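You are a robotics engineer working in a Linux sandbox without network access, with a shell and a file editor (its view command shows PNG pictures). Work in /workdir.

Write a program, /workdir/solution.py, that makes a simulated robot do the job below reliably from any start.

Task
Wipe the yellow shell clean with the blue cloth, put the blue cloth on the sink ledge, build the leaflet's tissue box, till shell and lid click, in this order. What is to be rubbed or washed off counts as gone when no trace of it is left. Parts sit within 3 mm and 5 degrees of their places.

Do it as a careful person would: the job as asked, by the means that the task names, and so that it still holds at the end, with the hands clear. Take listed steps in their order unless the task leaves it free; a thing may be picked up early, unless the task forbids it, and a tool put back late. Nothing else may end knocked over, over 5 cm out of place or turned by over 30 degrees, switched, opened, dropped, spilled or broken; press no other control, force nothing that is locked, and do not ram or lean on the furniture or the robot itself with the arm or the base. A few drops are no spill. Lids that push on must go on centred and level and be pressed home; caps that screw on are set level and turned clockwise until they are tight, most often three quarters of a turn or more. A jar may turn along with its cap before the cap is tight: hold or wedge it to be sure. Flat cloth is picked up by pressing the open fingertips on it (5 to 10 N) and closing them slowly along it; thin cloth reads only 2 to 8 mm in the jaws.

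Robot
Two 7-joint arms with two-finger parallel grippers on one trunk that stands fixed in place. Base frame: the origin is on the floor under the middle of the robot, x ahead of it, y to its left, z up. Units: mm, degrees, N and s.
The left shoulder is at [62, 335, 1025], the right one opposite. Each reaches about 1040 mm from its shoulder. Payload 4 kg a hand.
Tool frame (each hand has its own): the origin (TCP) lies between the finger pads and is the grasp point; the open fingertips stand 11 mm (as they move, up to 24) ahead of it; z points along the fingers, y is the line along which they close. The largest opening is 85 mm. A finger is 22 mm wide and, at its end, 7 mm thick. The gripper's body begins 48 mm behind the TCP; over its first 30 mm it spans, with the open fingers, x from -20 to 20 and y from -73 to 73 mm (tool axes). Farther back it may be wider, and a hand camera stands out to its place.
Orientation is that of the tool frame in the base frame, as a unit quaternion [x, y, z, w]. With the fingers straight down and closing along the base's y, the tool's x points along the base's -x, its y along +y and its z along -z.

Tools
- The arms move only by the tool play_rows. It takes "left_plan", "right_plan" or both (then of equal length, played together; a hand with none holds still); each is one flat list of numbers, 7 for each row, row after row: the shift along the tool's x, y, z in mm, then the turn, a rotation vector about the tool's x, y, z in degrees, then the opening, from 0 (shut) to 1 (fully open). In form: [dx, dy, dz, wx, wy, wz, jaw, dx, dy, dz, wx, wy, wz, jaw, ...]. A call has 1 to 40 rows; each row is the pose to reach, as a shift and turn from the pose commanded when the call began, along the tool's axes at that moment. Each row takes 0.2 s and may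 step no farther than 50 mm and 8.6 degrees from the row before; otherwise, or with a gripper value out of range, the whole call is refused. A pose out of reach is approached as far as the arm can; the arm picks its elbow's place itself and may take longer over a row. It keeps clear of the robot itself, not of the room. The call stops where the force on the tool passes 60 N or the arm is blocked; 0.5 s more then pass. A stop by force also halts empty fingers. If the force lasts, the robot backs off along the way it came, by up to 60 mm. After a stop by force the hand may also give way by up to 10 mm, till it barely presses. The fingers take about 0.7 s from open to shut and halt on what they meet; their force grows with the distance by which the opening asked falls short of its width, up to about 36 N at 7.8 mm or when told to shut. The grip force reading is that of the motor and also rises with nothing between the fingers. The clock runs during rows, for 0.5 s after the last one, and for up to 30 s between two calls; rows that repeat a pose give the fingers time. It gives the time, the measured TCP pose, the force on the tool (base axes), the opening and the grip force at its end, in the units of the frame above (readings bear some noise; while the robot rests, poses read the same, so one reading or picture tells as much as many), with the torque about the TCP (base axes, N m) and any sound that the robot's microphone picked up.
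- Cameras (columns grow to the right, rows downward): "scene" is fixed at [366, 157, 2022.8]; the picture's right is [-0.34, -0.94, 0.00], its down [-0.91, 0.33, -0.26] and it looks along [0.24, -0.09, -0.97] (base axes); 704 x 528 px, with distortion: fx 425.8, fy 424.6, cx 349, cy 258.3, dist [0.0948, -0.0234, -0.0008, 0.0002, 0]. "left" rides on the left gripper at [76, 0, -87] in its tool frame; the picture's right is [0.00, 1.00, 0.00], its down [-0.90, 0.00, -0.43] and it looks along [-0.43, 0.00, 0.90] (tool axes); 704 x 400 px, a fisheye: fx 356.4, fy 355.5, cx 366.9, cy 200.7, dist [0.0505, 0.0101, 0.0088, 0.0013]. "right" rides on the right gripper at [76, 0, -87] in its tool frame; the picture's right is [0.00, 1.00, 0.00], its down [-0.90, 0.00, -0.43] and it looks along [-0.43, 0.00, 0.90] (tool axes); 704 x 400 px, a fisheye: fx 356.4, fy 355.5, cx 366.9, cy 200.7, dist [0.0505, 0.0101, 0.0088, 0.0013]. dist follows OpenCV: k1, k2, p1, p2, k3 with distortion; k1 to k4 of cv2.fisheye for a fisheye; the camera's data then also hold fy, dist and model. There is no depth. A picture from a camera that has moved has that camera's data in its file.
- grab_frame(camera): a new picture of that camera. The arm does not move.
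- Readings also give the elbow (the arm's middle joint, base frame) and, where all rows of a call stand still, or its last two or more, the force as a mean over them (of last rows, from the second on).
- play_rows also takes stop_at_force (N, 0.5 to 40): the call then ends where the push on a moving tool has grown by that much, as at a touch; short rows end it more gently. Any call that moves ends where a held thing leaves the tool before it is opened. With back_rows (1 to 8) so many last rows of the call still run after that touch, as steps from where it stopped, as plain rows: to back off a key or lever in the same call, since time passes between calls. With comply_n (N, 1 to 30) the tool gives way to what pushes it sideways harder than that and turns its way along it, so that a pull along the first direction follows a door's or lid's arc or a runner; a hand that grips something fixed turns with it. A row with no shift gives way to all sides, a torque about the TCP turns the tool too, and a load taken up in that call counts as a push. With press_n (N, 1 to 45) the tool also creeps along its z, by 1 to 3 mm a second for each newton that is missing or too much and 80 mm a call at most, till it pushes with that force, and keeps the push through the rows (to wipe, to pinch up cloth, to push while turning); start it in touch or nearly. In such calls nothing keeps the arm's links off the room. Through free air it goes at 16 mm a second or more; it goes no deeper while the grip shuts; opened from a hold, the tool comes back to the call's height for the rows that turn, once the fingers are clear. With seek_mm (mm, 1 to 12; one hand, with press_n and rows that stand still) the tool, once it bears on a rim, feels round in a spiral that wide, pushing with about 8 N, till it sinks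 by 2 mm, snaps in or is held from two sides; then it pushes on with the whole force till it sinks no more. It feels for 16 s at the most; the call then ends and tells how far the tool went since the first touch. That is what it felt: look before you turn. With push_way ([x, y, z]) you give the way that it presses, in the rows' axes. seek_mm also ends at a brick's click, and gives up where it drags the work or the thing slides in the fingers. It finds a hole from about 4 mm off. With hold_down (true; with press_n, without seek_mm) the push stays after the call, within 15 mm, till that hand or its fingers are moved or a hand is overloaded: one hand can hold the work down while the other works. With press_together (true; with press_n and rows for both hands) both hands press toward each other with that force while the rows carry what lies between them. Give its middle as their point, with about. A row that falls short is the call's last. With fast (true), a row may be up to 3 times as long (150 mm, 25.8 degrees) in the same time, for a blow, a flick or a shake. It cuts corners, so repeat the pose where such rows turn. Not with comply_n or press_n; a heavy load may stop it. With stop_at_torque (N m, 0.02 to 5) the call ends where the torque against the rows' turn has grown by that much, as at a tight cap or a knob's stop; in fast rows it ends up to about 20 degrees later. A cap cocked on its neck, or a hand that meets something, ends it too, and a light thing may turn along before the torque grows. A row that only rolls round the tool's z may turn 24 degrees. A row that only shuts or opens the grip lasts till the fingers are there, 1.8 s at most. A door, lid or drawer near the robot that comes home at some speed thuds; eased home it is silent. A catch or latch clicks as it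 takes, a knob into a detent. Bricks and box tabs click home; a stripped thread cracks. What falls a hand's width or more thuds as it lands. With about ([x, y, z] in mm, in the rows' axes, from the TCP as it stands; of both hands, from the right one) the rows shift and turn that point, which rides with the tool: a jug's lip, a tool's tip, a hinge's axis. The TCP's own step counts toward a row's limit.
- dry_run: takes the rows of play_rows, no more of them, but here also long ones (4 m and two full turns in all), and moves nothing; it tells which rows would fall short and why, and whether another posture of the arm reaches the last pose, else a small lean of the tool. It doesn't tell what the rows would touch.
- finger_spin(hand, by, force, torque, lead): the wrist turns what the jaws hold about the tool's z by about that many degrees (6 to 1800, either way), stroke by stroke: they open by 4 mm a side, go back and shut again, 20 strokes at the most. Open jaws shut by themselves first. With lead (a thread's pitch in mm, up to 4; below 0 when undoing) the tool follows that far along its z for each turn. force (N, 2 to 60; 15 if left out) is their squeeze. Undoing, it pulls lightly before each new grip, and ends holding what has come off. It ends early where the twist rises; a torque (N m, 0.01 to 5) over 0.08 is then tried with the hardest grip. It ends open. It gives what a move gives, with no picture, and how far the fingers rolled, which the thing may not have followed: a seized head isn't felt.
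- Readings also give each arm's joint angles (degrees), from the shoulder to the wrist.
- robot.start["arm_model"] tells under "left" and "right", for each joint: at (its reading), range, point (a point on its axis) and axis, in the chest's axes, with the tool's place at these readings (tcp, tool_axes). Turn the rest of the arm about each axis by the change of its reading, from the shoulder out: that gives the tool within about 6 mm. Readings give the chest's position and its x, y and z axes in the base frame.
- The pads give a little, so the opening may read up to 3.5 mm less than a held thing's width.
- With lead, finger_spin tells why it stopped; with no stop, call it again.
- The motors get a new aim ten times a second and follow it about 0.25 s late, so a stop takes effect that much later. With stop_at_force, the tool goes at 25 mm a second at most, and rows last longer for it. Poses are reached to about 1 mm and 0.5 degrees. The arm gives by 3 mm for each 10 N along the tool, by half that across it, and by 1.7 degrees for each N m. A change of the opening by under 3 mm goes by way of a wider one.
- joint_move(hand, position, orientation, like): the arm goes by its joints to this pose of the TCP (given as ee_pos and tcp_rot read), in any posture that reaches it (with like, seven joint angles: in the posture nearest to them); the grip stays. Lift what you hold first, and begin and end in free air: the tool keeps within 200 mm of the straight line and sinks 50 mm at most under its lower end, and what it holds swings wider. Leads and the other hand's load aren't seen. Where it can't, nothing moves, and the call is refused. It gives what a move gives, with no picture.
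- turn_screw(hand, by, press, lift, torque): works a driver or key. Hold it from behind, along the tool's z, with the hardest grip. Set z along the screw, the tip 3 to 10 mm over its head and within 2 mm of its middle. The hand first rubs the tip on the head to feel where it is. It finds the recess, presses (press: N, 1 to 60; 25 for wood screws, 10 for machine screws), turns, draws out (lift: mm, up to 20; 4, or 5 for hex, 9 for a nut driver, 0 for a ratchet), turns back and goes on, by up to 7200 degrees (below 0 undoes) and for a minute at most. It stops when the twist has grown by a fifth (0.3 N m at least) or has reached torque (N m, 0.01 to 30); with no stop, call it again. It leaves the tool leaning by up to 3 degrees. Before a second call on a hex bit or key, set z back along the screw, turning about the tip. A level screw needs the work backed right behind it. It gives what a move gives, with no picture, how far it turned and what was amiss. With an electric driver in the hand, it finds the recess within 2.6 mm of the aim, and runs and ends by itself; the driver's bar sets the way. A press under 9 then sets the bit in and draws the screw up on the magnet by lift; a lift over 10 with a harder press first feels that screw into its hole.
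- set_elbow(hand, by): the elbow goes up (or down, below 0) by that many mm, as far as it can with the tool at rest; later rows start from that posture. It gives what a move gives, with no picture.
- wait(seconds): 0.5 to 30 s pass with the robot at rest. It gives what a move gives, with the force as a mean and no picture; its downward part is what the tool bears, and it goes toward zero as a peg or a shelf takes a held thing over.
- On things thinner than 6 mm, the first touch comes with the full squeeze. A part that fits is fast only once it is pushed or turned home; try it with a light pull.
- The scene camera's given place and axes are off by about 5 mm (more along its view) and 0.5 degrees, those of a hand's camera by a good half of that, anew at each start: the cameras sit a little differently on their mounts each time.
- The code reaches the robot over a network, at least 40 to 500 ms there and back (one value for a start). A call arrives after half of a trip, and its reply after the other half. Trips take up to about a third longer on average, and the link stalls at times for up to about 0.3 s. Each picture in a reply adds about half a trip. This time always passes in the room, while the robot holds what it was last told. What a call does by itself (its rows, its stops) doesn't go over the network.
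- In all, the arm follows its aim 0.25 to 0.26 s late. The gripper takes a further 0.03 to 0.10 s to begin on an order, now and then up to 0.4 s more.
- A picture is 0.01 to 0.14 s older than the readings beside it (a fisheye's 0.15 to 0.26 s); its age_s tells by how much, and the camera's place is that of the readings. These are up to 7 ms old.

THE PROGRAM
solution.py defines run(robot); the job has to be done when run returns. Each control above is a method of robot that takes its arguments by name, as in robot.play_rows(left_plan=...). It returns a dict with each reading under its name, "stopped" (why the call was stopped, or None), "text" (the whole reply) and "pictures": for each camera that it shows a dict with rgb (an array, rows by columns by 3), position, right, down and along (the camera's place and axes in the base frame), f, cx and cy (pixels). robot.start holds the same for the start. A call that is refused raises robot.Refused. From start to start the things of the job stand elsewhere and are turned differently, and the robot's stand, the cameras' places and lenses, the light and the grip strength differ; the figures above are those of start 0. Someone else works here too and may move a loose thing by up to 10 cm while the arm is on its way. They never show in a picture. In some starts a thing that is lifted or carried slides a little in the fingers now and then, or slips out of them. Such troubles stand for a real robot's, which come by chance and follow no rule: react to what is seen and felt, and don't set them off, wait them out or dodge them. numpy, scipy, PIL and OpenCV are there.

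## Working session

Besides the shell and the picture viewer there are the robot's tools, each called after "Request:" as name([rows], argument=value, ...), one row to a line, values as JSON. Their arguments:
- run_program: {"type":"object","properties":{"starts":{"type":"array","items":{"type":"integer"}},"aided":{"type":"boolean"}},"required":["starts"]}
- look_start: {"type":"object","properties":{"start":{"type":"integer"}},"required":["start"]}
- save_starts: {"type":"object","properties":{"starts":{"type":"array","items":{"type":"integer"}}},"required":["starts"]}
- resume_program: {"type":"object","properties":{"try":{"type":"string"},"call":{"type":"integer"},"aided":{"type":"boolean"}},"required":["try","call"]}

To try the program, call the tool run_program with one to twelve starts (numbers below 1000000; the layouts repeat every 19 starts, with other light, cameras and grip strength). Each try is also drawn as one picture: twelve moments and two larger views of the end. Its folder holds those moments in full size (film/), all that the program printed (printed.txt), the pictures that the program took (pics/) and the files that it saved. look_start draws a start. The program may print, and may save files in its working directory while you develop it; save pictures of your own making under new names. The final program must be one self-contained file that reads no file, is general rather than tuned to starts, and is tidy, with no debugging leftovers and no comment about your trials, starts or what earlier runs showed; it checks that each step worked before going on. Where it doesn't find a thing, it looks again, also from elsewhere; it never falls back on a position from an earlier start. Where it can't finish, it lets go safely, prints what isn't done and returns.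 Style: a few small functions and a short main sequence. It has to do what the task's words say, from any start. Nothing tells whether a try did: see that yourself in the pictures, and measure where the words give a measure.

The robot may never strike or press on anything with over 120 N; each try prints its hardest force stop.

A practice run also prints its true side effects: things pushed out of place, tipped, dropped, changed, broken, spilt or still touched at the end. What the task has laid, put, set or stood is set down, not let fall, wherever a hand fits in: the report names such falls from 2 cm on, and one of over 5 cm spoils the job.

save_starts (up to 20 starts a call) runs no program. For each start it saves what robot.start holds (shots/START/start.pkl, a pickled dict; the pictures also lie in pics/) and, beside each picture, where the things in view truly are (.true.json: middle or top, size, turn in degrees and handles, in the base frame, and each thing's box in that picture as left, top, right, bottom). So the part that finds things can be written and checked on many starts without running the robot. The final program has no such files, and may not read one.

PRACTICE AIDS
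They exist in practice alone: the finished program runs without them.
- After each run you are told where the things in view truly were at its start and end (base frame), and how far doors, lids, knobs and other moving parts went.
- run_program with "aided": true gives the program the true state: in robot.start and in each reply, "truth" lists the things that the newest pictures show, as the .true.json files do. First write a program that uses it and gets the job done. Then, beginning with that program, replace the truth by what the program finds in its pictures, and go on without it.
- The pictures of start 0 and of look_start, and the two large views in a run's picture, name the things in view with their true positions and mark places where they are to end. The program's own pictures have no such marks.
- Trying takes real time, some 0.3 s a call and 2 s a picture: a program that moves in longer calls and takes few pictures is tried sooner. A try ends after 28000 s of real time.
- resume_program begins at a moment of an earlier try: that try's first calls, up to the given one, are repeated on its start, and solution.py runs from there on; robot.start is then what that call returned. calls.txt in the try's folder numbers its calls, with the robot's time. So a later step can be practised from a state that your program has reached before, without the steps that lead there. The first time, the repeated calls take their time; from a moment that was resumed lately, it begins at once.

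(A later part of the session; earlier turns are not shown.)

Request:
run_program(starts=[0,1,3,6,8,9,12,13,15,16], aided=true)

```text
start 0: the program ran to its end; ended at 268 s after 148 calls; force stops 0; side effects: none; picture: runs/010_start0/film.png
truly, at the start (base frame, mm): blue cloth middle [544.0, -503.0, 856.0], its own corners [[495.0, -390.0, 851.0], [497.0, -408.0, 860.0], [511.0, -393.0, 857.0], [509.0, -398.0, 855.0]], 27% lying open; yellow shell middle [713.0, -266.0, 889.0], turned -162.0 degrees; sink ledge top [537.0, -535.0, 850.0], turned -90.0 degrees; green box base middle [759.0, -96.0, 859.0], turned 157.0 degrees; slim tissue pack middle [676.0, 114.0, 876.0], turned -15.0 degrees; steel press frame middle [550.0, 381.0, 880.0], turned -89.0 degrees; green divider middle [607.0, 255.0, 894.0], turned -89.0 degrees; toothpick pot middle [555.0, -155.0, 897.0], turned -89.0 degrees; quilted lid middle [648.0, 383.0, 879.0], turned -89.0 degrees; pine parts board middle [650.0, 348.0, 861.0], turned -89.0 degrees
truly, at the end (base frame, mm): blue cloth middle [544.0, -503.0, 856.0], its own corners [[495.0, -390.0, 851.0], [497.0, -408.0, 860.0], [511.0, -393.0, 857.0], [509.0, -398.0, 855.0]], 27% lying open; yellow shell middle [712.0, -266.0, 889.0], turned -162.0 degrees; sink ledge top [537.0, -535.0, 850.0], turned -90.0 degrees; green box base middle [759.0, -96.0, 859.0], turned 157.0 degrees; slim tissue pack middle [579.0, 122.0, 876.0], turned -15.0 degrees; steel press frame middle [550.0, 381.0, 880.0], turned -89.0 degrees; green divider middle [607.0, 255.0, 894.0], turned -89.0 degrees; toothpick pot middle [554.0, -155.0, 897.0], turned -89.0 degrees; quilted lid middle [649.0, 382.0, 879.0],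 turned -89.0 degrees; pine parts board middle [650.0, 347.0, 861.0], turned -89.0 degrees
 -0.1  0.8] F [ 0.6 -0.2  0.2] w 85.4 J [  1.  40. -15.  55.   9.  86. -14.] tw 8
divider_low t 151.6 [606.9 256.6 961.2] [-0.1  0.   1.3] F [-0.6 -0.6 -0.5] w 85.4 J [ -0.  38. -15.  70.   9.  74. -15.] tw 9
divider_held t 160.4 [ 606.5  254.3 1029. ] [0.  0.3 0.8] F [-0.4  0.  -0.2] w 2.4 J [  1.  36. -14.  60.   8.  85. -14.] tw 9
      > stopped in row 7 (left hand): the force on the tool changed by as much as was asked; the commanded pose now lies on the row's line, as far along as th
lid_close t 174.3 [646.8 407.  977.2] [ 0.  0. 91.] F [ 0.8  0.4 -0.4] w 85.2 J [ -4.  42.   7.  57.  -5.  81. -80.] tw 83
lid_low t 177.8 [648.1 381.9 918.6] [ 0.  0. 91.] F [-0.2 -0.2  0.2] w 85.2 J [ -3.  44.   5.  65.  -4.  72. -83.] tw 86
lid_held t 186.2 [646.7 380.9 992.9] [ 0.  0. 91.] F [ 0.2 -0.3 -0.6] w 71.9 J [ -2.  41.   6.  56.  -4.  83. -84.] tw 86
      > stopped in row 7 (left hand): the force on the tool changed by as much as was asked; the commanded pose now lies on the row's line, as far along as th
pot_close t 203.5 [ 555.5 -131.3 1034.4] [ 0.4  0.3 90.8] F [-0.4  0.3  0.2] w 85.2 J [ -5.  44. -61.  63.  37.  92.  44.] tw 69
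pot_low t 206.9 [ 555.2 -155.6  974.7] [-0.1  0.1 90.8] F [ 1.   0.7 -0.6] w 85.2 J [-10.  46. -62.  74.  40.  82.  42.] tw 71
pot_held t 215.9 [ 555.  -156.6 1034.1] [ 0.  -0.1 91.1] F [-0.6  0.4 -1.2] w 34.0 J [ -9.  43. -63.  66.  37.  90.  46.] tw 72
      > stopped in row 7 (right hand): the force on the tool changed by as much as was asked; the commanded pose now lies on the row's line, as far along as t
base_close t 230.3 [ 765.3 -110.4  960.9] [  5.3  -9.5 -23.1] F [-0.2  0.2  0. ] w 85.1 J [ 12.  64. -36.  21.  33.  88. -47.] tw -40
base_low t 234.0 [756.7 -97.8 899.5] [  3.1  -5.9 -23.2] F [0.4 0.1 0.4] w 85.1 J [ 14.  69. -34.  20.  32.  88. -48.] tw -42
shell_close t 238.8 [ 731.1 -258.7 1018.9] [-0.3 -3.9 18.2] F [ 0.2  0.  -0.2] w 85.1 J [ -0.  58. -40.  22.  35. 100.   4.] tw 12
shell_low t 242.3 [ 713.5 -266.   959.7] [ 0.2 -0.1 18.2] F [ 0.3 -0.1  0.2] w 85.1 J [ -5.  58. -41.  35.  34.  93.   1.] tw 13
shell_held t 251.9 [ 712.8 -267.1 1003.1] [ 0.1  0.3 18.2] F [ 0.4 -0.1 -0.9] w 72.1 J [ -1.  59. -38.  24.  32. 102.   5.] tw 13
      > stopped in row 7 (right hand): the force on the tool changed by as much as was asked; the commanded pose now lies on the row's line, as far along as t
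cloth t 267.7 [ 545.4 -500.5 1029. ] [ -0.1 -15.1   0.2] F [ 0.1  0.7 -0.7] w 85.0 J [-51.  25. -42.  87.  15.  60.   8.] tw 23

start 1: the program ran to its end; ended at 259 s after 159 calls; force stops 0; side effects: none; picture: runs/010_start1/film.png
truly, at the start (base frame, mm): blue cloth middle [494.0, -553.0, 856.0], its own corners [[445.0, -440.0, 851.0], [447.0, -458.0, 860.0], [461.0, -443.0, 857.0], [459.0, -448.0, 855.0]], 27% lying open; yellow shell middle [528.0, -256.0, 889.0], turned -101.0 degrees; sink ledge top [487.0, -585.0, 850.0], turned -90.0 degrees; green box base middle [733.0, -303.0, 859.0], turned -91.0 degrees; slim tissue pack middle [711.0, 59.0, 876.0], turned -118.0 degrees; steel press frame middle [510.0, 340.0, 880.0], turned -90.0 degrees; green divider middle [565.0, 213.0, 894.0], turned -90.0 degrees; toothpick pot middle [641.0, -300.0, 897.0], turned -60.0 degrees; quilted lid middle [608.0, 340.0, 879.0], turned -90.0 degrees
truly, at the end (base frame, mm): blue cloth middle [494.0, -553.0, 856.0], its own corners [[445.0, -440.0, 851.0], [447.0, -458.0, 860.0], [461.0, -443.0, 857.0], [459.0, -448.0, 855.0]], 27% lying open; yellow shell middle [529.0, -256.0, 889.0], turned -101.0 degrees; sink ledge top [487.0, -585.0, 850.0], turned -90.0 degrees; green box base middle [733.0, -303.0, 859.0], turned -91.0 degrees; slim tissue pack middle [711.0, 60.0, 876.0], turned -118.0 degrees; steel press frame middle [509.0, 341.0, 880.0], turned -90.0 degrees; green divider middle [566.0, 213.0, 894.0], turned -90.0 degrees; toothpick pot middle [640.0, -300.0, 897.0], turned -59.0 degrees; quilted lid middle [608.0, 340.0, 879.0], turned -90.0 degrees; pine parts board middle [610.0, 305.0, 861.0], turned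 -90.0 degrees; sink strainer middle [758.0, -700.0, 697.0], turned -80.0 degrees
truly, parts that move: left top drawer slides from 0 (shut) to 400 (open) mm: 0 at the start, 0 to 0 on the way, 0 at the end
0.1 -0.5  0.3] w 85.4 J [  0.  36. -23.  64.  13.  82. -21.] tw 12
divider_low t 155.7 [565.  213.1 961.9] [ 0.2 -0.2  0.3] F [-0.6 -0.6  0.2] w 85.4 J [ -0.  34. -23.  78.  14.  70. -24.] tw 14
divider_held t 163.4 [ 563.9  213.7 1028.7] [0.  0.1 0. ] F [ 0.9 -1.   0.3] w 2.8 J [ -0.  32. -24.  69.  12.  82. -22.] tw 13
      > stopped in row 7 (left hand): the force on the tool changed by as much as was asked; the commanded pose now lies on the row's line, as far along as th
lid_close t 176.1 [607.5 365.2 976.9] [-0.3 -0.1 90.2] F [ 0.1 -1.1 -0.3] w 85.4 J [ -4.  35.  -0.  70.   0.  75. -86.] tw 86
lid_low t 179.0 [608.9 340.6 917.6] [ 0.3  0.1 89.8] F [0.2 0.  0.3] w 85.4 J [ -1.  39.   0.  75.   0.  66. -89.] tw 89
lid_held t 186.3 [607.3 338.9 994. ] [ 0.1  0.  89.8] F [ 0.5 -1.1 -0.1] w 72.1 J [ -1.  35.  -1.  67.   0.  78. -89.] tw 89
      > stopped in row 6 (left hand): the force on the tool changed by as much as was asked; the commanded pose now lies on the row's line, as far along as th
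pot_close t 200.8 [ 651.9 -319.7 1034.1] [ -0.1   0.  -60. ] F [ 0.  -0.3 -0.5] w 85.4 J [ -7.  43. -20.  47.  14.  92. -68.] tw -61
pot_low t 203.8 [ 641.5 -302.   974.6] [ -0.1   0.  -60. ] F [ 0.3 -0.4  0.5] w 85.4 J [ -6.  42. -20.  60.  13.  80. -71.] tw -63
pot_held t 211.8 [ 641.6 -298.9 1035.6] [  0.5   0.  -60. ] F [-0.2  0.7  0.1] w 34.0 J [ -6.  41. -20.  51.  13.  90. -70.] tw -63
      > stopped in row 7 (right hand): the force on the tool changed by as much as was asked; the commanded pose now lies on the row's line, as far along as t
base_close t 226.2 [ 732.7 -278.4  957.6] [ 0.   0.  88.9] F [ 0.8 -0.6  0.5] w 84.8 J [ -2.  62. -37.  25.  33.  97.  76.] tw 84
base_low t 229.1 [ 732.3 -304.   899.9] [ 0.   0.  88.9] F [-0.3 -0.2 -0.6] w 84.8 J [ -8.  63. -40.  36.  35.  88.  74.] tw 87
shell_close t 233.8 [ 534.  -230.7 1017. ] [ 0.   0.1 79.3] F [ 0.4  0.3 -0.2] w 84.8 J [-15.  32. -46.  78.  23.  79.  48.] tw 67
shell_low t 236.6 [ 527.6 -257.1  960.7] [ 0.   0.1 78.8] F [0.8 0.1 0.5] w 84.8 J [-19.  34. -46.  87.  25.  70.  48.] tw 70
shell_held t 244.9 [ 527.9 -254.2 1005.4] [ 0.   0.1 79.1] F [-0.2  0.4 -0.3] w 71.9 J [-18.  31. -46.  82.  23.  76.  51.] tw 70
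      > stopped in row 6 (right hand): the force on the tool changed by as much as was asked; the commanded pose now lies on the row's line, as far along as t
cloth t 258.4 [ 493.4 -555.6 1025.5] [ -0.1 -14.9  -0.5] F [-0.8  0.  -1. ] w 85.4 J [-51.  19. -25.  92.   2.  58.  27.] tw 32

start 3: the program ran to its end; ended at 300 s after 155 calls; force stops 0; side effects: none; picture: runs/010_start3/film.png
truly, at the start (base frame, mm): blue cloth middle [394.0, -453.0, 856.0], its own corners [[345.0, -340.0, 851.0], [347.0, -358.0, 860.0], [361.0, -343.0, 857.0], [359.0, -348.0, 855.0]], 27% lying open; yellow shell middle [405.0, -165.0, 889.0], turned -72.0 degrees; sink ledge top [387.0, -485.0, 850.0], turned -90.0 degrees; green box base middle [609.0, -106.0, 859.0], turned -6.0 degrees; slim tissue pack middle [614.0, 298.0, 884.0], turned 5.0 degrees; steel press frame middle [410.0, 440.0, 880.0], turned -90.0 degrees; green divider middle [465.0, 313.0, 894.0], turned -90.0 degrees; toothpick pot middle [618.0, -10.0, 897.0], turned -28.0 degrees; quilted lid middle [508.0, 440.0, 879.0], turned -90.0 degrees; pine parts board middle [510.0, 405.0, 861.0], turned -90.0 degrees
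truly, at the end (base frame, mm): blue cloth middle [394.0, -453.0, 856.0], its own corners [[345.0, -340.0, 851.0], [347.0, -358.0, 860.0], [361.0, -343.0, 857.0], [359.0, -348.0, 855.0]], 27% lying open; yellow shell middle [406.0, -164.0, 889.0], turned -72.0 degrees; sink ledge top [387.0, -485.0, 850.0], turned -90.0 degrees; green box base middle [609.0, -106.0, 859.0], turned -6.0 degrees; slim tissue pack middle [615.0, 297.0, 884.0], turned 5.0 degrees; steel press frame middle [409.0, 440.0, 880.0], turned -90.0 degrees; green divider middle [465.0, 313.0, 894.0], turned -90.0 degrees; toothpick pot middle [619.0, -10.0, 897.0], turned -28.0 degrees; quilted lid middle [508.0, 439.0, 879.0], turned -90.0 degrees; pine parts board middle [510.0, 405.0, 861.0], turned -90.0 degrees; sponge middle [705.0, 445.0, 866.0]; sink plug middle [660.0, 580.0, 873.0], turned -90.0 degrees; sink strainer middle [658.0, -600.0, 697.0], turned -80.0 degrees
truly, parts that move: soap pump slides from 0 (shut) to 14 (open) mm: -0 at the start, -0 to -0 on the way, -0 at the end
303.6 999.5] [  0.1  -0.1 -90. ] F [ 1.2  0.5 -0.6] w 85.2 J [-13.  17. -21.  96.   7.  68.  80.] tw -86
divider_close t 172.2 [ 490.7  312.8 1018.6] [-0.3 -0.1 -0.6] F [0.7 0.1 0. ] w 85.2 J [-1. 18. -4. 90.  1. 72. -3.] tw 1
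divider_low t 176.3 [465.1 313.4 961.2] [0.3 0.2 0.5] F [-0.2  1.   0.5] w 85.2 J [ -1.  18.  -4. 101.   2.  61.  -5.] tw 3
divider_held t 186.2 [ 465.3  314.2 1029.1] [-0.1  0.   0. ] F [-0.2 -0.3 -0.8] w 0.0 J [-1. 15. -4. 93.  1. 73. -3.] tw 2
lid_close t 197.2 [510.3 463.4 976.3] [ 0.1 -0.3 89.8] F [-0.5  0.3  0. ] w 85.3 J [ -5.  25.  17.  88.  -8.  68. -66.] tw 73
lid_low t 201.3 [507.9 440.3 917.7] [ 0.1 -0.3 89.8] F [-0.3  0.5 -0.3] w 85.3 J [ -3.  28.  16.  95.  -9.  58. -68.] tw 76
lid_held t 210.9 [507.  439.7 994.6] [-0.1  0.  89.8] F [-0.4  0.1 -1.1] w 71.8 J [ -2.  23.  17.  88.  -7.  70. -69.] tw 76
      > stopped in row 7 (left hand): the force on the tool changed by as much as was asked; the commanded pose now lies on the row's line, as far along as th
pot_close t 229.6 [ 641.1  -22.4 1033.2] [  1.2  -0.8 -28. ] F [-0.3 -0.4 -0.7] w 84.9 J [ 25.  56. -17.  20.  14. 103. -59.] tw -56
pot_low t 233.6 [617.9 -10.9 975.7] [ -0.3   0.1 -28. ] F [0.3 0.2 0.5] w 84.9 J [ 24.  53. -20.  38.  16.  91. -64.] tw -58
pot_held t 243.5 [ 618.3  -11.4 1034.7] [  0.   -0.1 -28. ] F [ 0.3 -0.3  0.6] w 33.8 J [ 26.  54. -18.  25.  15. 102. -62.] tw -58
      > stopped in row 6 (right hand): the force on the tool changed by as much as was asked; the commanded pose now lies on the row's line, as far along as t
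base_close t 256.5 [ 633.  -108.5  959.4] [ 0.2  0.1 -6.1] F [-0.6  0.4 -0.2] w 85.3 J [ 11.  48. -25.  52.  18.  83. -37.] tw -27
base_low t 260.8 [ 608.4 -106.8  898.5] [ 0.  -0.3 -6. ] F [-0.2  0.4  0. ] w 85.3 J [ 11.  48. -24.  66.  19.  70. -40.] tw -28
shell_close t 268.2 [ 399.2 -139.3 1018.5] [  0.1   0.  107.8] F [0.9 0.4 0.8] w 85.3 J [-15.  24. -62.  96.  21.  74.  57.] tw 79
shell_low t 272.3 [ 404.7 -164.4  960.7] [  0.1   0.  107.8] F [ 0.   0.3 -0.3] w 85.3 J [-17.  26. -59. 104.  25.  64.  57.] tw 82
shell_held t 283.0 [ 405.7 -164.2 1006. ] [ -0.1   0.1 108.2] F [ 0.1 -0.3 -1.1] w 72.0 J [-19.  24. -62.  98.  22.  72.  60.] tw 82
      > stopped in row 7 (right hand): the force on the tool changed by as much as was asked; the commanded pose now lies on the row's line, as far along as t
cloth t 299.6 [ 393.7 -453.1 1025.4] [ -0.1 -15.1  -0.1] F [ 0.3 -0.3  0.6] w 84.9 J [-52.  -1. -26. 113.  -8.  54.  30.] tw 26

start 6: the program ran to its end; ended at 256 s after 161 calls; force stops 0; side effects: none; picture: runs/010_start6/film.png
truly, at the start (base frame, mm): blue cloth middle [594.0, -553.0, 856.0], its own corners [[545.0, -440.0, 851.0], [547.0, -458.0, 860.0], [561.0, -443.0, 857.0], [559.0, -448.0, 855.0]], 27% lying open; yellow shell middle [671.0, -224.0, 889.0], turned -164.0 degrees; sink ledge top [587.0, -585.0, 850.0], turned -90.0 degrees; green box base middle [733.0, 55.0, 859.0], turned 162.0 degrees; slim tissue pack middle [810.0, 340.0, 884.0], turned -90.0 degrees; steel press frame middle [610.0, 340.0, 880.0], turned -90.0 degrees; green divider middle [665.0, 213.0, 894.0], turned -90.0 degrees; toothpick pot middle [665.0, -357.0, 897.0], turned -80.0 degrees; quilted lid middle [708.0, 340.0, 879.0], turned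 -90.0 degrees
truly, at the end (base frame, mm): blue cloth middle [594.0, -553.0, 856.0], its own corners [[545.0, -440.0, 851.0], [547.0, -458.0, 860.0], [561.0, -443.0, 857.0], [559.0, -448.0, 855.0]], 27% lying open; yellow shell middle [671.0, -225.0, 889.0], turned -164.0 degrees; sink ledge top [587.0, -585.0, 850.0], turned -90.0 degrees; green box base middle [733.0, 55.0, 859.0], turned 162.0 degrees; slim tissue pack middle [810.0, 337.0, 884.0], turned -90.0 degrees; steel press frame middle [609.0, 339.0, 880.0], turned -90.0 degrees; green divider middle [665.0, 215.0, 894.0], turned -90.0 degrees; toothpick pot middle [664.0, -357.0, 897.0], turned -80.0 degrees; quilted lid middle [708.0, 340.0, 879.0], turned -90.0 degrees; pine parts board middle [710.0, 305.0, 861.0], turned -90.0 degrees; sink strainer middle [858.0, -700.0, 697.0], turned -80.0 degrees
truly, parts that move: soap pump slides from 0 (shut) to 14 (open) mm: -0 at the start, -0 to -0 on the way, -0 at the end; left top drawer slides from 0 (shut) to 400 (open) mm: 0 at the start, 0 to 0 on the way, 0 at the end
 F [ 1.   0.2 -0.2] w 85.4 J [  8.  52. -10.  31.   8.  98. -13.] tw 10
divider_low t 147.4 [665.6 212.9 959.9] [ 0.  -0.1  0.2] F [-0.2  0.5  0.2] w 85.4 J [  7.  47. -10.  51.   8.  82. -15.] tw 11
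divider_held t 154.7 [ 664.9  211.5 1029.3] [ 0.   0.1 -0.2] F [ 0.   0.2 -0.1] w 2.7 J [  8.  47. -10.  40.   7.  94. -14.] tw 11
      > stopped in row 4 (left hand): the force on the tool changed by as much as was asked; the commanded pose now lies on the row's line, as far along as th
lid_close t 166.4 [709.  366.4 975.1] [-0.1  0.  89.9] F [-0.4 -0.4  0.3] w 85.3 J [ -1.  53.   8.  36.  -6.  91. -84.] tw 87
lid_low t 169.3 [708.3 339.5 917.9] [-0.1  0.  89.8] F [-0.6 -0.3  0.1] w 85.3 J [  2.  53.   8.  46.  -6.  81. -86.] tw 89
lid_held t 176.5 [707.2 339.5 994.1] [ 0.1  0.3 89.8] F [0.2 0.4 0. ] w 71.8 J [  1.  53.   8.  33.  -6.  95. -87.] tw 89
      > stopped in row 7 (left hand): the force on the tool changed by as much as was asked; the commanded pose now lies on the row's line, as far along as th
pot_close t 191.1 [ 669.  -382.7 1034. ] [  0.1   0.1 -80.2] F [0.1 0.1 0.4] w 85.1 J [-14.  47. -26.  40.  19.  95. -84.] tw -75
pot_low t 193.8 [ 664.5 -356.5  974.3] [  0.1   0.1 -80.2] F [ 0.2 -0.3 -0.4] w 85.1 J [-13.  47. -26.  53.  18.  84. -88.] tw -78
pot_held t 201.0 [ 664.5 -358.  1036.4] [  0.    0.1 -80.2] F [-0.1  0.5  0.2] w 34.2 J [-11.  46. -26.  42.  18.  95. -86.] tw -77
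      > stopped in row 7 (right hand): the force on the tool changed by as much as was asked; the commanded pose now lies on the row's line, as far along as t
base_close t 217.0 [741.   54.7 960.2] [ -2.2 -10.3 -17.7] F [-0.1  0.2 -0.3] w 84.7 J [ 20.  61. -10.  24.  10.  86.  -6.] tw 4
base_low t 219.9 [732.   55.9 899.9] [ -1.6  -4.7 -18.1] F [0.1 0.  0.4] w 84.7 J [ 20.  67. -10.  21.   9.  88.  -6.] tw 4
shell_close t 230.0 [ 694.1 -217.2 1017. ] [ 0.   0.2 15.9] F [-0.7 -0.7 -0.3] w 84.8 J [  1.  57. -45.  28.  37. 102.  -5.] tw 6
shell_low t 232.7 [ 670.  -223.9  960.6] [-0.2 -0.1 16. ] F [-1.1 -0.2 -0.5] w 84.8 J [ -6.  54. -48.  50.  37.  88. -12.] tw 6
shell_held t 240.8 [ 671.  -222.4 1004.5] [-0.1  0.2 16.4] F [ 0.2 -0.5 -0.8] w 72.2 J [ -4.  53. -47.  42.  36.  95.  -9.] tw 6
      > stopped in row 7 (right hand): the force on the tool changed by as much as was asked; the commanded pose now lies on the row's line, as far along as t
cloth t 256.1 [ 593.2 -555.9 1027.2] [ -0.2 -14.9  -0.1] F [-0.9  0.4 -1.3] w 85.2 J [-53.  37. -51.  73.  27.  68.   5.] tw 26

start 8: the program ran to its end; ended at 280 s after 159 calls; force stops 0; side effects: none; picture: runs/010_start8/film.png
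truly, at the start (base frame, mm): blue cloth middle [444.0, -553.0, 856.0], its own corners [[395.0, -440.0, 851.0], [397.0, -458.0, 860.0], [411.0, -443.0, 857.0], [409.0, -448.0, 855.0]], 27% lying open; yellow shell middle [567.0, -326.0, 889.0], turned -106.0 degrees; sink ledge top [437.0, -585.0, 850.0], turned -90.0 degrees; green box base middle [570.0, -6.0, 859.0], turned 53.0 degrees; slim tissue pack middle [642.0, 332.0, 884.0], turned -91.0 degrees; steel press frame middle [442.0, 336.0, 880.0], turned -91.0 degrees; green divider middle [494.0, 208.0, 894.0], turned -91.0 degrees; toothpick pot middle [708.0, -316.0, 897.0], turned 48.0 degrees; quilted lid middle [540.0, 334.0, 879.0], turned -91.0 degrees; pine parts board middle [541.0, 299.0, 861.0], turned -91.0 degrees; tissue box leaflet middle [947.0, 114.0, 983.0], turned -83.0 degrees; sponge middle [755.0, 345.0, 866.0]
truly, at the end (base frame, mm): blue cloth middle [444.0, -553.0, 856.0], its own corners [[395.0, -440.0, 851.0], [397.0, -458.0, 860.0], [411.0, -443.0, 857.0], [409.0, -448.0, 855.0]], 27% lying open; yellow shell middle [567.0, -323.0, 889.0], turned -106.0 degrees; sink ledge top [437.0, -585.0, 850.0], turned -90.0 degrees; green box base middle [570.0, -6.0, 859.0], turned 53.0 degrees; slim tissue pack middle [641.0, 333.0, 884.0], turned -91.0 degrees; steel press frame middle [441.0, 335.0, 880.0], turned -91.0 degrees; green divider middle [496.0, 207.0, 894.0], turned -91.0 degrees; toothpick pot middle [706.0, -317.0, 897.0], turned 48.0 degrees; quilted lid middle [542.0, 337.0, 879.0], turned -91.0 degrees; pine parts board middle [541.0, 299.0, 861.0], turned -91.0 degrees; sink plug middle [710.0, 480.0, 873.0], turned -90.0 degrees; sponge middle [755.0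, 345.0, 866.0]
truly, parts that move: soap pump slides from 0 (shut) to 14 (open) mm: -0 at the start, -0 to -0 on the way, -0 at the end
 0.  -1.1] F [ 0.  -0.3  0.1] w 85.1 J [ -3.  27. -28.  80.  13.  76. -25.] tw 14
divider_low t 165.0 [494.2 209.  961.4] [-0.2  0.2 -1.1] F [ 0.  -0.1  0.5] w 85.1 J [ -4.  27. -28.  92.  13.  65. -26.] tw 14
divider_held t 173.8 [ 492.5  209.9 1030.2] [-0.2  0.  -1. ] F [ 0.4 -0.3 -0.1] w 3.0 J [ -5.  23. -30.  84.  11.  76. -25.] tw 14
      > stopped in row 7 (left hand): the force on the tool changed by as much as was asked; the commanded pose now lies on the row's line, as far along as th
lid_close t 188.1 [541.  359.1 977. ] [-0.3  0.  89.2] F [ 0.3  0.2 -0.2] w 84.8 J [ -8.  27.  -6.  85.   3.  68. -88.] tw 86
lid_low t 191.5 [539.5 334.9 919.5] [-0.3  0.  89.2] F [ 0.9  1.  -0.2] w 84.8 J [ -4.  30.  -6.  91.   3.  59. -91.] tw 88
lid_held t 200.0 [538.6 334.8 992.9] [ 0.1 -0.1 88.9] F [-0.3  0.1  0. ] w 72.3 J [ -4.  26.  -6.  83.   3.  71. -91.] tw 88
      > stopped in row 7 (left hand): the force on the tool changed by as much as was asked; the commanded pose now lies on the row's line, as far along as th
pot_close t 216.8 [ 720.2 -297.7 1035.8] [-1.2 -2.7 47.8] F [0.3 0.  0.7] w 85.2 J [ -2.  55. -24.  22.  21. 101.  40.] tw 45
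pot_low t 220.4 [ 707.  -317.   975.7] [-0.1  0.  48.2] F [ 1.1  0.5 -0.1] w 85.2 J [ -6.  54. -27.  37.  22.  92.  39.] tw 47
pot_held t 229.0 [ 709.7 -317.2 1035.1] [-0.1 -0.2 48.2] F [ 0.3  0.4 -1. ] w 33.9 J [ -3.  56. -25.  21.  21. 104.  42.] tw 47
      > stopped in row 7 (right hand): the force on the tool changed by as much as was asked; the commanded pose now lies on the row's line, as far along as t
base_close t 242.4 [582.8  13.2 958.3] [-0.2 -0.1 52.8] F [-0.1  0.  -0.3] w 85.3 J [ 24.  50. -25.  48.  19.  84.  10.] tw 19
base_low t 245.9 [569.6  -6.1 901.1] [ 0.2  0.2 53.4] F [-0.9  1.4 -0.1] w 85.3 J [ 21.  50. -25.  61.  20.  73.   9.] tw 21
shell_close t 251.7 [ 572.4 -301.5 1017.9] [-0.2 -0.4 73.7] F [-0.4 -0.2 -0.5] w 85.3 J [-15.  33. -33.  72.  17.  80.  58.] tw 71
shell_low t 255.1 [ 568.9 -323.5  960. ] [ 0.   0.2 73.9] F [0.1 0.2 0.7] w 85.3 J [-18.  35. -33.  80.  20.  71.  58.] tw 73
shell_held t 264.4 [ 569.3 -326.8 1007. ] [ 0.   0.  74.2] F [-0.1 -0.6 -1.1] w 72.3 J [-19.  33. -34.  74.  18.  78.  60.] tw 74
      > stopped in row 7 (right hand): the force on the tool changed by as much as was asked; the commanded pose now lies on the row's line, as far along as t
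cloth t 279.1 [ 442.8 -551.2 1028.5] [ -0.3 -14.6  -0.1] F [-0.3  0.7  0.4] w 85.3 J [-43.  11.  -9.  99.  -7.  58.  38.] tw 36

start 9: the program ran to its end; ended at 239 s after 151 calls; force stops 0; side effects: none; picture: runs/010_start9/film.png
truly, at the start (base frame, mm): blue cloth middle [394.0, -403.0, 856.0], its own corners [[345.0, -290.0, 851.0], [347.0, -308.0, 860.0], [361.0, -293.0, 857.0], [359.0, -298.0, 855.0]], 27% lying open; yellow shell middle [493.0, -109.0, 889.0], turned -75.0 degrees; sink ledge top [387.0, -435.0, 850.0], turned -90.0 degrees; green box base middle [511.0, 101.0, 859.0], turned -173.0 degrees; slim tissue pack middle [457.0, 253.0, 876.0], turned 76.0 degrees; steel press frame middle [410.0, 490.0, 880.0], turned -90.0 degrees; green divider middle [465.0, 363.0, 894.0], turned -90.0 degrees; toothpick pot middle [623.0, -159.0, 897.0], turned -17.0 degrees; quilted lid middle [508.0, 490.0, 879.0], turned -90.0 degrees
truly, at the end (base frame, mm): blue cloth middle [394.0, -403.0, 856.0], its own corners [[345.0, -290.0, 851.0], [347.0, -308.0, 860.0], [361.0, -293.0, 857.0], [359.0, -298.0, 855.0]], 27% lying open; yellow shell middle [559.0, -149.0, 889.0], turned -74.0 degrees; sink ledge top [387.0, -435.0, 850.0], turned -90.0 degrees; green box base middle [511.0, 101.0, 859.0], turned -173.0 degrees; slim tissue pack middle [457.0, 250.0, 876.0], turned 76.0 degrees; steel press frame middle [409.0, 484.0, 880.0], turned -90.0 degrees; green divider middle [466.0, 364.0, 894.0], turned -90.0 degrees; toothpick pot middle [623.0, -159.0, 897.0], turned -17.0 degrees; quilted lid middle [508.0, 490.0, 879.0], turned -90.0 degrees; pine parts board middle [510.0, 455.0, 861.0], turned -90.0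 degrees; sponge middle [705.0, 495.0, 866.0]; sink plug middle [660.0, 630.0, 873.0], turned -90.0 degrees; sink strainer middle [658.0, -550.0, 697.0], turned -80.0 degrees
truly, parts that move: left top drawer slides from 0 (shut) to 400 (open) mm: 0 at the start, 0 to 0 on the way, 0 at the end
.1 0.  0.2] F [-0.1 -0.6 -0.1] w 85.0 J [-35.  24. -44.  88.  17.  74. -12.] tw -4
divider_low t 141.8 [466.2 361.3 961.1] [0.1 0.  0.2] F [ 0.  -0.3  0. ] w 85.0 J [-36.  25. -45. 100.  19.  64. -15.] tw -4
divider_held t 149.2 [ 466.1  362.4 1031.3] [0.5 0.  0.1] F [-0.3  0.4 -1. ] w 3.0 J [-38.  21. -47.  91.  16.  75. -11.] tw -4
      > stopped in row 6 (left hand): the force on the tool changed by as much as was asked; the commanded pose now lies on the row's line, as far along as th
lid_close t 161.6 [509.1 515.2 979.2] [-0.4 -0.1 90. ] F [-1.   0.  -0.1] w 85.3 J [-35.  29. -20.  83.  10.  70. -76.] tw 67
lid_low t 164.3 [508.  490.6 917.5] [ 0.1 -0.3 90. ] F [0.4 0.3 0.1] w 85.3 J [-32.  31. -18.  92.  11.  59. -80.] tw 70
lid_held t 171.6 [507.7 490.7 993. ] [-0.5 -0.1 89.8] F [ 0.8 -0.6 -0.2] w 71.9 J [-33.  26. -20.  84.   9.  71. -78.] tw 70
      > stopped in row 8 (left hand): the force on the tool changed by as much as was asked; the commanded pose now lies on the row's line, as far along as th
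pot_close t 186.6 [ 648.  -166.8 1034. ] [  0.    0.5 -16.9] F [0.7 0.1 0.6] w 85.3 J [  8.  47. -24.  40.  17.  95. -40.] tw -32
pot_low t 189.4 [ 621.8 -160.1  974.5] [ -0.2  -0.2 -16.9] F [-0.5 -0.1 -0.4] w 85.3 J [  5.  44. -27.  59.  19.  81. -45.] tw -34
      > stopped in row 7 (right hand): the force on the tool changed by as much as was asked; the commanded pose now lies on the row's line, as far along as t
base_close t 202.9 [534.  102.9 957.7] [0.  0.  7.1] F [0.3 0.4 0.5] w 84.8 J [  5.  39. -38.  76.  24.  73. -50.] tw 33
base_low t 205.7 [510.7  99.7 900.5] [0.  0.  7.1] F [-0.1  0.3 -0.2] w 84.8 J [  6.  40. -36.  86.  25.  63. -54.] tw 34
SHORT 6 t 209.8 [ 384.2  404.2 1098.4] [ 0.2 -0.1 -0.1] F [ 0.7 -0.2  0.1] w 84.8 J [-47.   4. -37.  93.   3.  83.  10.] tw -13
shell_close t 214.8 [ 550.5 -120.3 1017.6] [  0.1   0.1 105.9] F [-0.3 -0.1 -0.4] w 84.9 J [ -0.  40. -49.  66.  29.  85.  63.] tw 83
shell_low t 217.6 [ 557.7 -146.   959.2] [ -0.1  -0.3 106.1] F [-0.4 -0.3  0.4] w 84.9 J [ -5.  42. -49.  75.  32.  76.  63.] tw 86
shell_held t 226.0 [ 556.3 -144.1 1004.9] [  0.1   0.1 106.1] F [ 0.3  0.1 -0.7] w 72.2 J [ -4.  40. -49.  69.  29.  83.  65.] tw 86
      > stopped in row 6 (right hand): the force on the tool changed by as much as was asked; the commanded pose now lies on the row's line, as far along as t
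cloth t 239.1 [ 394.4 -404.6 1026.4] [ -0.2 -15.1   0.1] F [0.1 0.  0.5] w 85.2 J [-41.  -3. -24. 115.  -7.  54.  21.] tw 16

start 12: the program ran to its end; ended at 237 s after 148 calls; force stops 0; side effects: none; picture: runs/010_start12/film.png
truly, at the start (base frame, mm): blue cloth middle [394.0, -403.0, 856.0], its own corners [[345.0, -290.0, 851.0], [347.0, -308.0, 860.0], [361.0, -293.0, 857.0], [359.0, -298.0, 855.0]], 27% lying open; yellow shell middle [512.0, -93.0, 889.0], turned 143.0 degrees; sink ledge top [387.0, -435.0, 850.0], turned -90.0 degrees; green box base middle [429.0, 189.0, 859.0], turned -85.0 degrees; slim tissue pack middle [616.0, 297.0, 881.0], turned 138.0 degrees; steel press frame middle [410.0, 490.0, 880.0], turned -90.0 degrees; green divider middle [465.0, 363.0, 894.0], turned -90.0 degrees; toothpick pot middle [539.0, 129.0, 897.0], turned -17.0 degrees; quilted lid middle [508.0, 490.0, 879.0], turned -90.0 degrees; pine parts board middle [510.0, 455.0, 861.0], turned -90.0 degrees
truly, at the end (base frame, mm): blue cloth middle [394.0, -403.0, 856.0], its own corners [[345.0, -290.0, 851.0], [347.0, -308.0, 860.0], [361.0, -293.0, 857.0], [359.0, -298.0, 855.0]], 27% lying open; yellow shell middle [514.0, -94.0, 889.0], turned 143.0 degrees; sink ledge top [387.0, -435.0, 850.0], turned -90.0 degrees; green box base middle [429.0, 189.0, 859.0], turned -85.0 degrees; slim tissue pack middle [616.0, 297.0, 881.0], turned 138.0 degrees; steel press frame middle [409.0, 491.0, 880.0], turned -90.0 degrees; green divider middle [465.0, 363.0, 894.0], turned -90.0 degrees; toothpick pot middle [539.0, 129.0, 897.0], turned -17.0 degrees; quilted lid middle [508.0, 490.0, 879.0], turned -90.0 degrees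; pine parts board middle [510.0, 455.0, 861.0], turned -90.0 degrees; sponge middle [705.0, 495.0, 866.0]; sink plug middle [660.0, 630.0, 873.0], turned -90.0 degrees; sink strainer middle [658.0, -550.0, 697.0], turned -80.0 degrees
truly, parts that move: soap pump slides from 0 (shut) to 14 (open) mm: -0 at the start, -0 to -0 on the way, -0 at the end; left top drawer slides from 0 (shut) to 400 (open) mm: 0 at the start, 0 to 0 on the way, 0 at the end
  0.3] w 85.3 J [-38.  26. -49.  88.  20.  75. -14.] tw -4
divider_low t 136.5 [464.4 363.5 962.2] [-0.2  0.   0.1] F [-0.4  0.5  0.5] w 85.3 J [-39.  25. -48. 100.  21.  64. -16.] tw -5
divider_held t 143.9 [ 465.4  363.4 1028.9] [ 0.   0.3 -0.3] F [-0.2 -0.4 -0.3] w 2.8 J [-41.  22. -51.  91.  18.  76. -12.] tw -5
      > stopped in row 7 (left hand): the force on the tool changed by as much as was asked; the commanded pose now lies on the row's line, as far along as th
lid_close t 156.2 [508.9 514.2 976. ] [-0.1  0.  89.8] F [ 0.6 -0.6 -0.6] w 85.2 J [-37.  29. -23.  83.  12.  70. -77.] tw 67
lid_low t 158.9 [507.6 489.9 918. ] [ 0.   0.1 90.3] F [ 1.  -0.4  0.1] w 85.2 J [-35.  32. -23.  91.  14.  60. -83.] tw 71
lid_held t 166.2 [508.5 490.8 994.2] [-0.1  0.1 89.8] F [0.3 0.  0.4] w 71.9 J [-36.  28. -25.  83.  12.  72. -80.] tw 70
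      > stopped in row 7 (left hand): the force on the tool changed by as much as was asked; the commanded pose now lies on the row's line, as far along as th
pot_close t 178.5 [ 564.7  122.2 1032.8] [  0.2   0.2 -16.7] F [ 0.3 -0.2 -0.7] w 85.2 J [  1.  41. -48.  61.  29.  89. -25.] tw 6
pot_low t 181.3 [539.4 128.4 976.4] [ -0.1  -0.2 -17.1] F [ 0.6 -0.1 -0.4] w 85.2 J [ -3.  40. -50.  75.  30.  78. -28.] tw 6
pot_held t 189.5 [ 538.1  129.3 1035.1] [ -0.1   0.  -17.1] F [-0.7 -0.1 -0.2] w 34.1 J [ -2.  38. -50.  68.  28.  87. -26.] tw 6
      > stopped in row 7 (left hand): the force on the tool changed by as much as was asked; the commanded pose now lies on the row's line, as far along as th
base_close t 201.2 [431.3 163.7 958. ] [  0.    0.4 -84.9] F [-0.4  0.9 -0.7] w 85.2 J [-20.  37. -71.  99.  37.  72.  24.] tw -61
base_low t 204.0 [429.3 189.3 899.5] [ -0.1  -0.4 -84.9] F [-0.2  0.   0.5] w 85.2 J [-22.  40. -68. 108.  42.  62.  23.] tw -64
shell_close t 212.4 [ 531.6 -108.5 1016.1] [ -0.2   0.1 -37.1] F [ 0.3 -0.1 -0.2] w 85.2 J [ 12.  33. -24.  70.  13.  80. -72.] tw -62
shell_low t 215.2 [512.6 -93.2 960.9] [  0.1  -0.2 -37.1] F [ 0.  -0.2  0.9] w 85.2 J [ 14.  33. -23.  80.  14.  69. -76.] tw -65
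shell_held t 223.6 [ 511.2  -92.5 1005.7] [ -0.1  -0.1 -36.7] F [-0.3  0.8  0.3] w 72.1 J [ 14.  31. -24.  74.  13.  77. -74.] tw -65
      > stopped in row 7 (right hand): the force on the tool changed by as much as was asked; the commanded pose now lies on the row's line, as far along as t
cloth t 236.5 [ 394.6 -403.  1026.7] [  0.  -14.8  -0.1] F [ 0.5 -0.3 -0.4] w 85.2 J [-30.  -3. -13. 115.  -6.  54.  20.] tw 16

start 13: the program ran to its end; ended at 235 s after 149 calls; force stops 0; side effects: none; picture: runs/010_start13/film.png
truly, at the start (base frame, mm): blue cloth middle [544.0, -403.0, 856.0], its own corners [[495.0, -290.0, 851.0], [497.0, -308.0, 860.0], [511.0, -293.0, 857.0], [509.0, -298.0, 855.0]], 27% lying open; yellow shell middle [539.0, 66.0, 889.0], turned 88.0 degrees; sink ledge top [537.0, -435.0, 850.0], turned -90.0 degrees; green box base middle [705.0, 62.0, 859.0], turned 43.0 degrees; slim tissue pack middle [804.0, 308.0, 881.0], turned 118.0 degrees; steel press frame middle [542.0, 465.0, 880.0], turned -90.0 degrees; green divider middle [596.0, 338.0, 894.0], turned -90.0 degrees; toothpick pot middle [709.0, -119.0, 897.0], turned -28.0 degrees; quilted lid middle [640.0, 465.0, 879.0], turned -90.0 degrees; pine parts board middle [641.0, 430.0, 861.0], turned -90.0 degrees
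truly, at the end (base frame, mm): blue cloth middle [544.0, -403.0, 856.0], its own corners [[495.0, -290.0, 851.0], [497.0, -308.0, 860.0], [511.0, -293.0, 857.0], [509.0, -298.0, 855.0]], 27% lying open; yellow shell middle [540.0, 68.0, 889.0], turned 89.0 degrees; sink ledge top [537.0, -435.0, 850.0], turned -90.0 degrees; green box base middle [705.0, 62.0, 859.0], turned 43.0 degrees; slim tissue pack middle [804.0, 308.0, 881.0], turned 118.0 degrees; steel press frame middle [541.0, 463.0, 880.0], turned -90.0 degrees; green divider middle [597.0, 338.0, 894.0], turned -90.0 degrees; toothpick pot middle [710.0, -120.0, 897.0], turned -28.0 degrees; quilted lid middle [638.0, 464.0, 879.0], turned -90.0 degrees; pine parts board middle [641.0, 430.0, 861.0], turned -90.0 degrees; sink strainer middle [808.0, -550.0, 697.0], turned -80.0 degrees
truly, parts that move: soap pump slides from 0 (shut) to 14 (open) mm: -0 at the start, -0 to -0 on the way, -0 at the end
 125.2 [595.6 349.9 999.7] [-0.3 -0.3 89.8] F [0.5 0.2 0.6] w 85.4 J [  7.  33.  16.  71.  -9.  77. -81.] tw 88
divider_close t 129.8 [ 620.7  338.7 1018. ] [ 0.2 -0.2  0.3] F [ 0.8 -0.5 -0.4] w 85.4 J [-3. 36. -4. 61.  2. 83. -1.] tw 0
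divider_low t 132.4 [594.6 337.2 962.1] [-0.1  0.2 -0.1] F [-0.8  0.8  0.7] w 85.4 J [-3. 35. -4. 74.  2. 72. -1.] tw -1
divider_held t 139.5 [ 596.3  337.4 1028.3] [-0.1  0.  -0.2] F [ 0.4 -0.8 -0.1] w 2.7 J [-3. 32. -4. 65.  2. 82. -0.] tw -1
      > stopped in row 4 (left hand): the force on the tool changed by as much as was asked; the commanded pose now lies on the row's line, as far along as th
lid_close t 150.8 [639.  490.6 977.4] [ 0.3 -0.3 90.2] F [-0.5 -1.  -0.4] w 85.1 J [ -9.  44.  16.  55. -11.  82. -68.] tw 75
lid_low t 153.3 [638.5 464.3 915.8] [ 0.   0.4 90.2] F [0.3 0.  0.5] w 85.1 J [ -6.  45.  16.  64. -12.  73. -70.] tw 77
lid_held t 160.3 [639.5 465.  995.7] [ 0.4  0.3 90.2] F [-0.5 -0.7  0.7] w 72.1 J [ -6.  43.  16.  54. -11.  85. -71.] tw 77
      > stopped in row 6 (left hand): the force on the tool changed by as much as was asked; the commanded pose now lies on the row's line, as far along as th
pot_close t 175.2 [ 720.6 -133.8 1035.2] [  3.9  -6.4 -27.9] F [ 0.5 -0.6  0.1] w 85.3 J [ 12.  57. -30.  21.  27.  98. -50.] tw -44
pot_low t 177.7 [ 706.5 -121.1  975.3] [  0.8  -1.7 -28. ] F [ 0.  -0.4 -0.2] w 85.3 J [ 13.  60. -29.  24.  26.  96. -52.] tw -46
pot_held t 185.0 [ 708.3 -118.  1035. ] [  3.4  -5.4 -28.1] F [-0.2 -0.2 -1.3] w 34.1 J [ 13.  56. -32.  22.  28.  98. -52.] tw -46
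      > stopped in row 7 (right hand): the force on the tool changed by as much as was asked; the commanded pose now lies on the row's line, as far along as t
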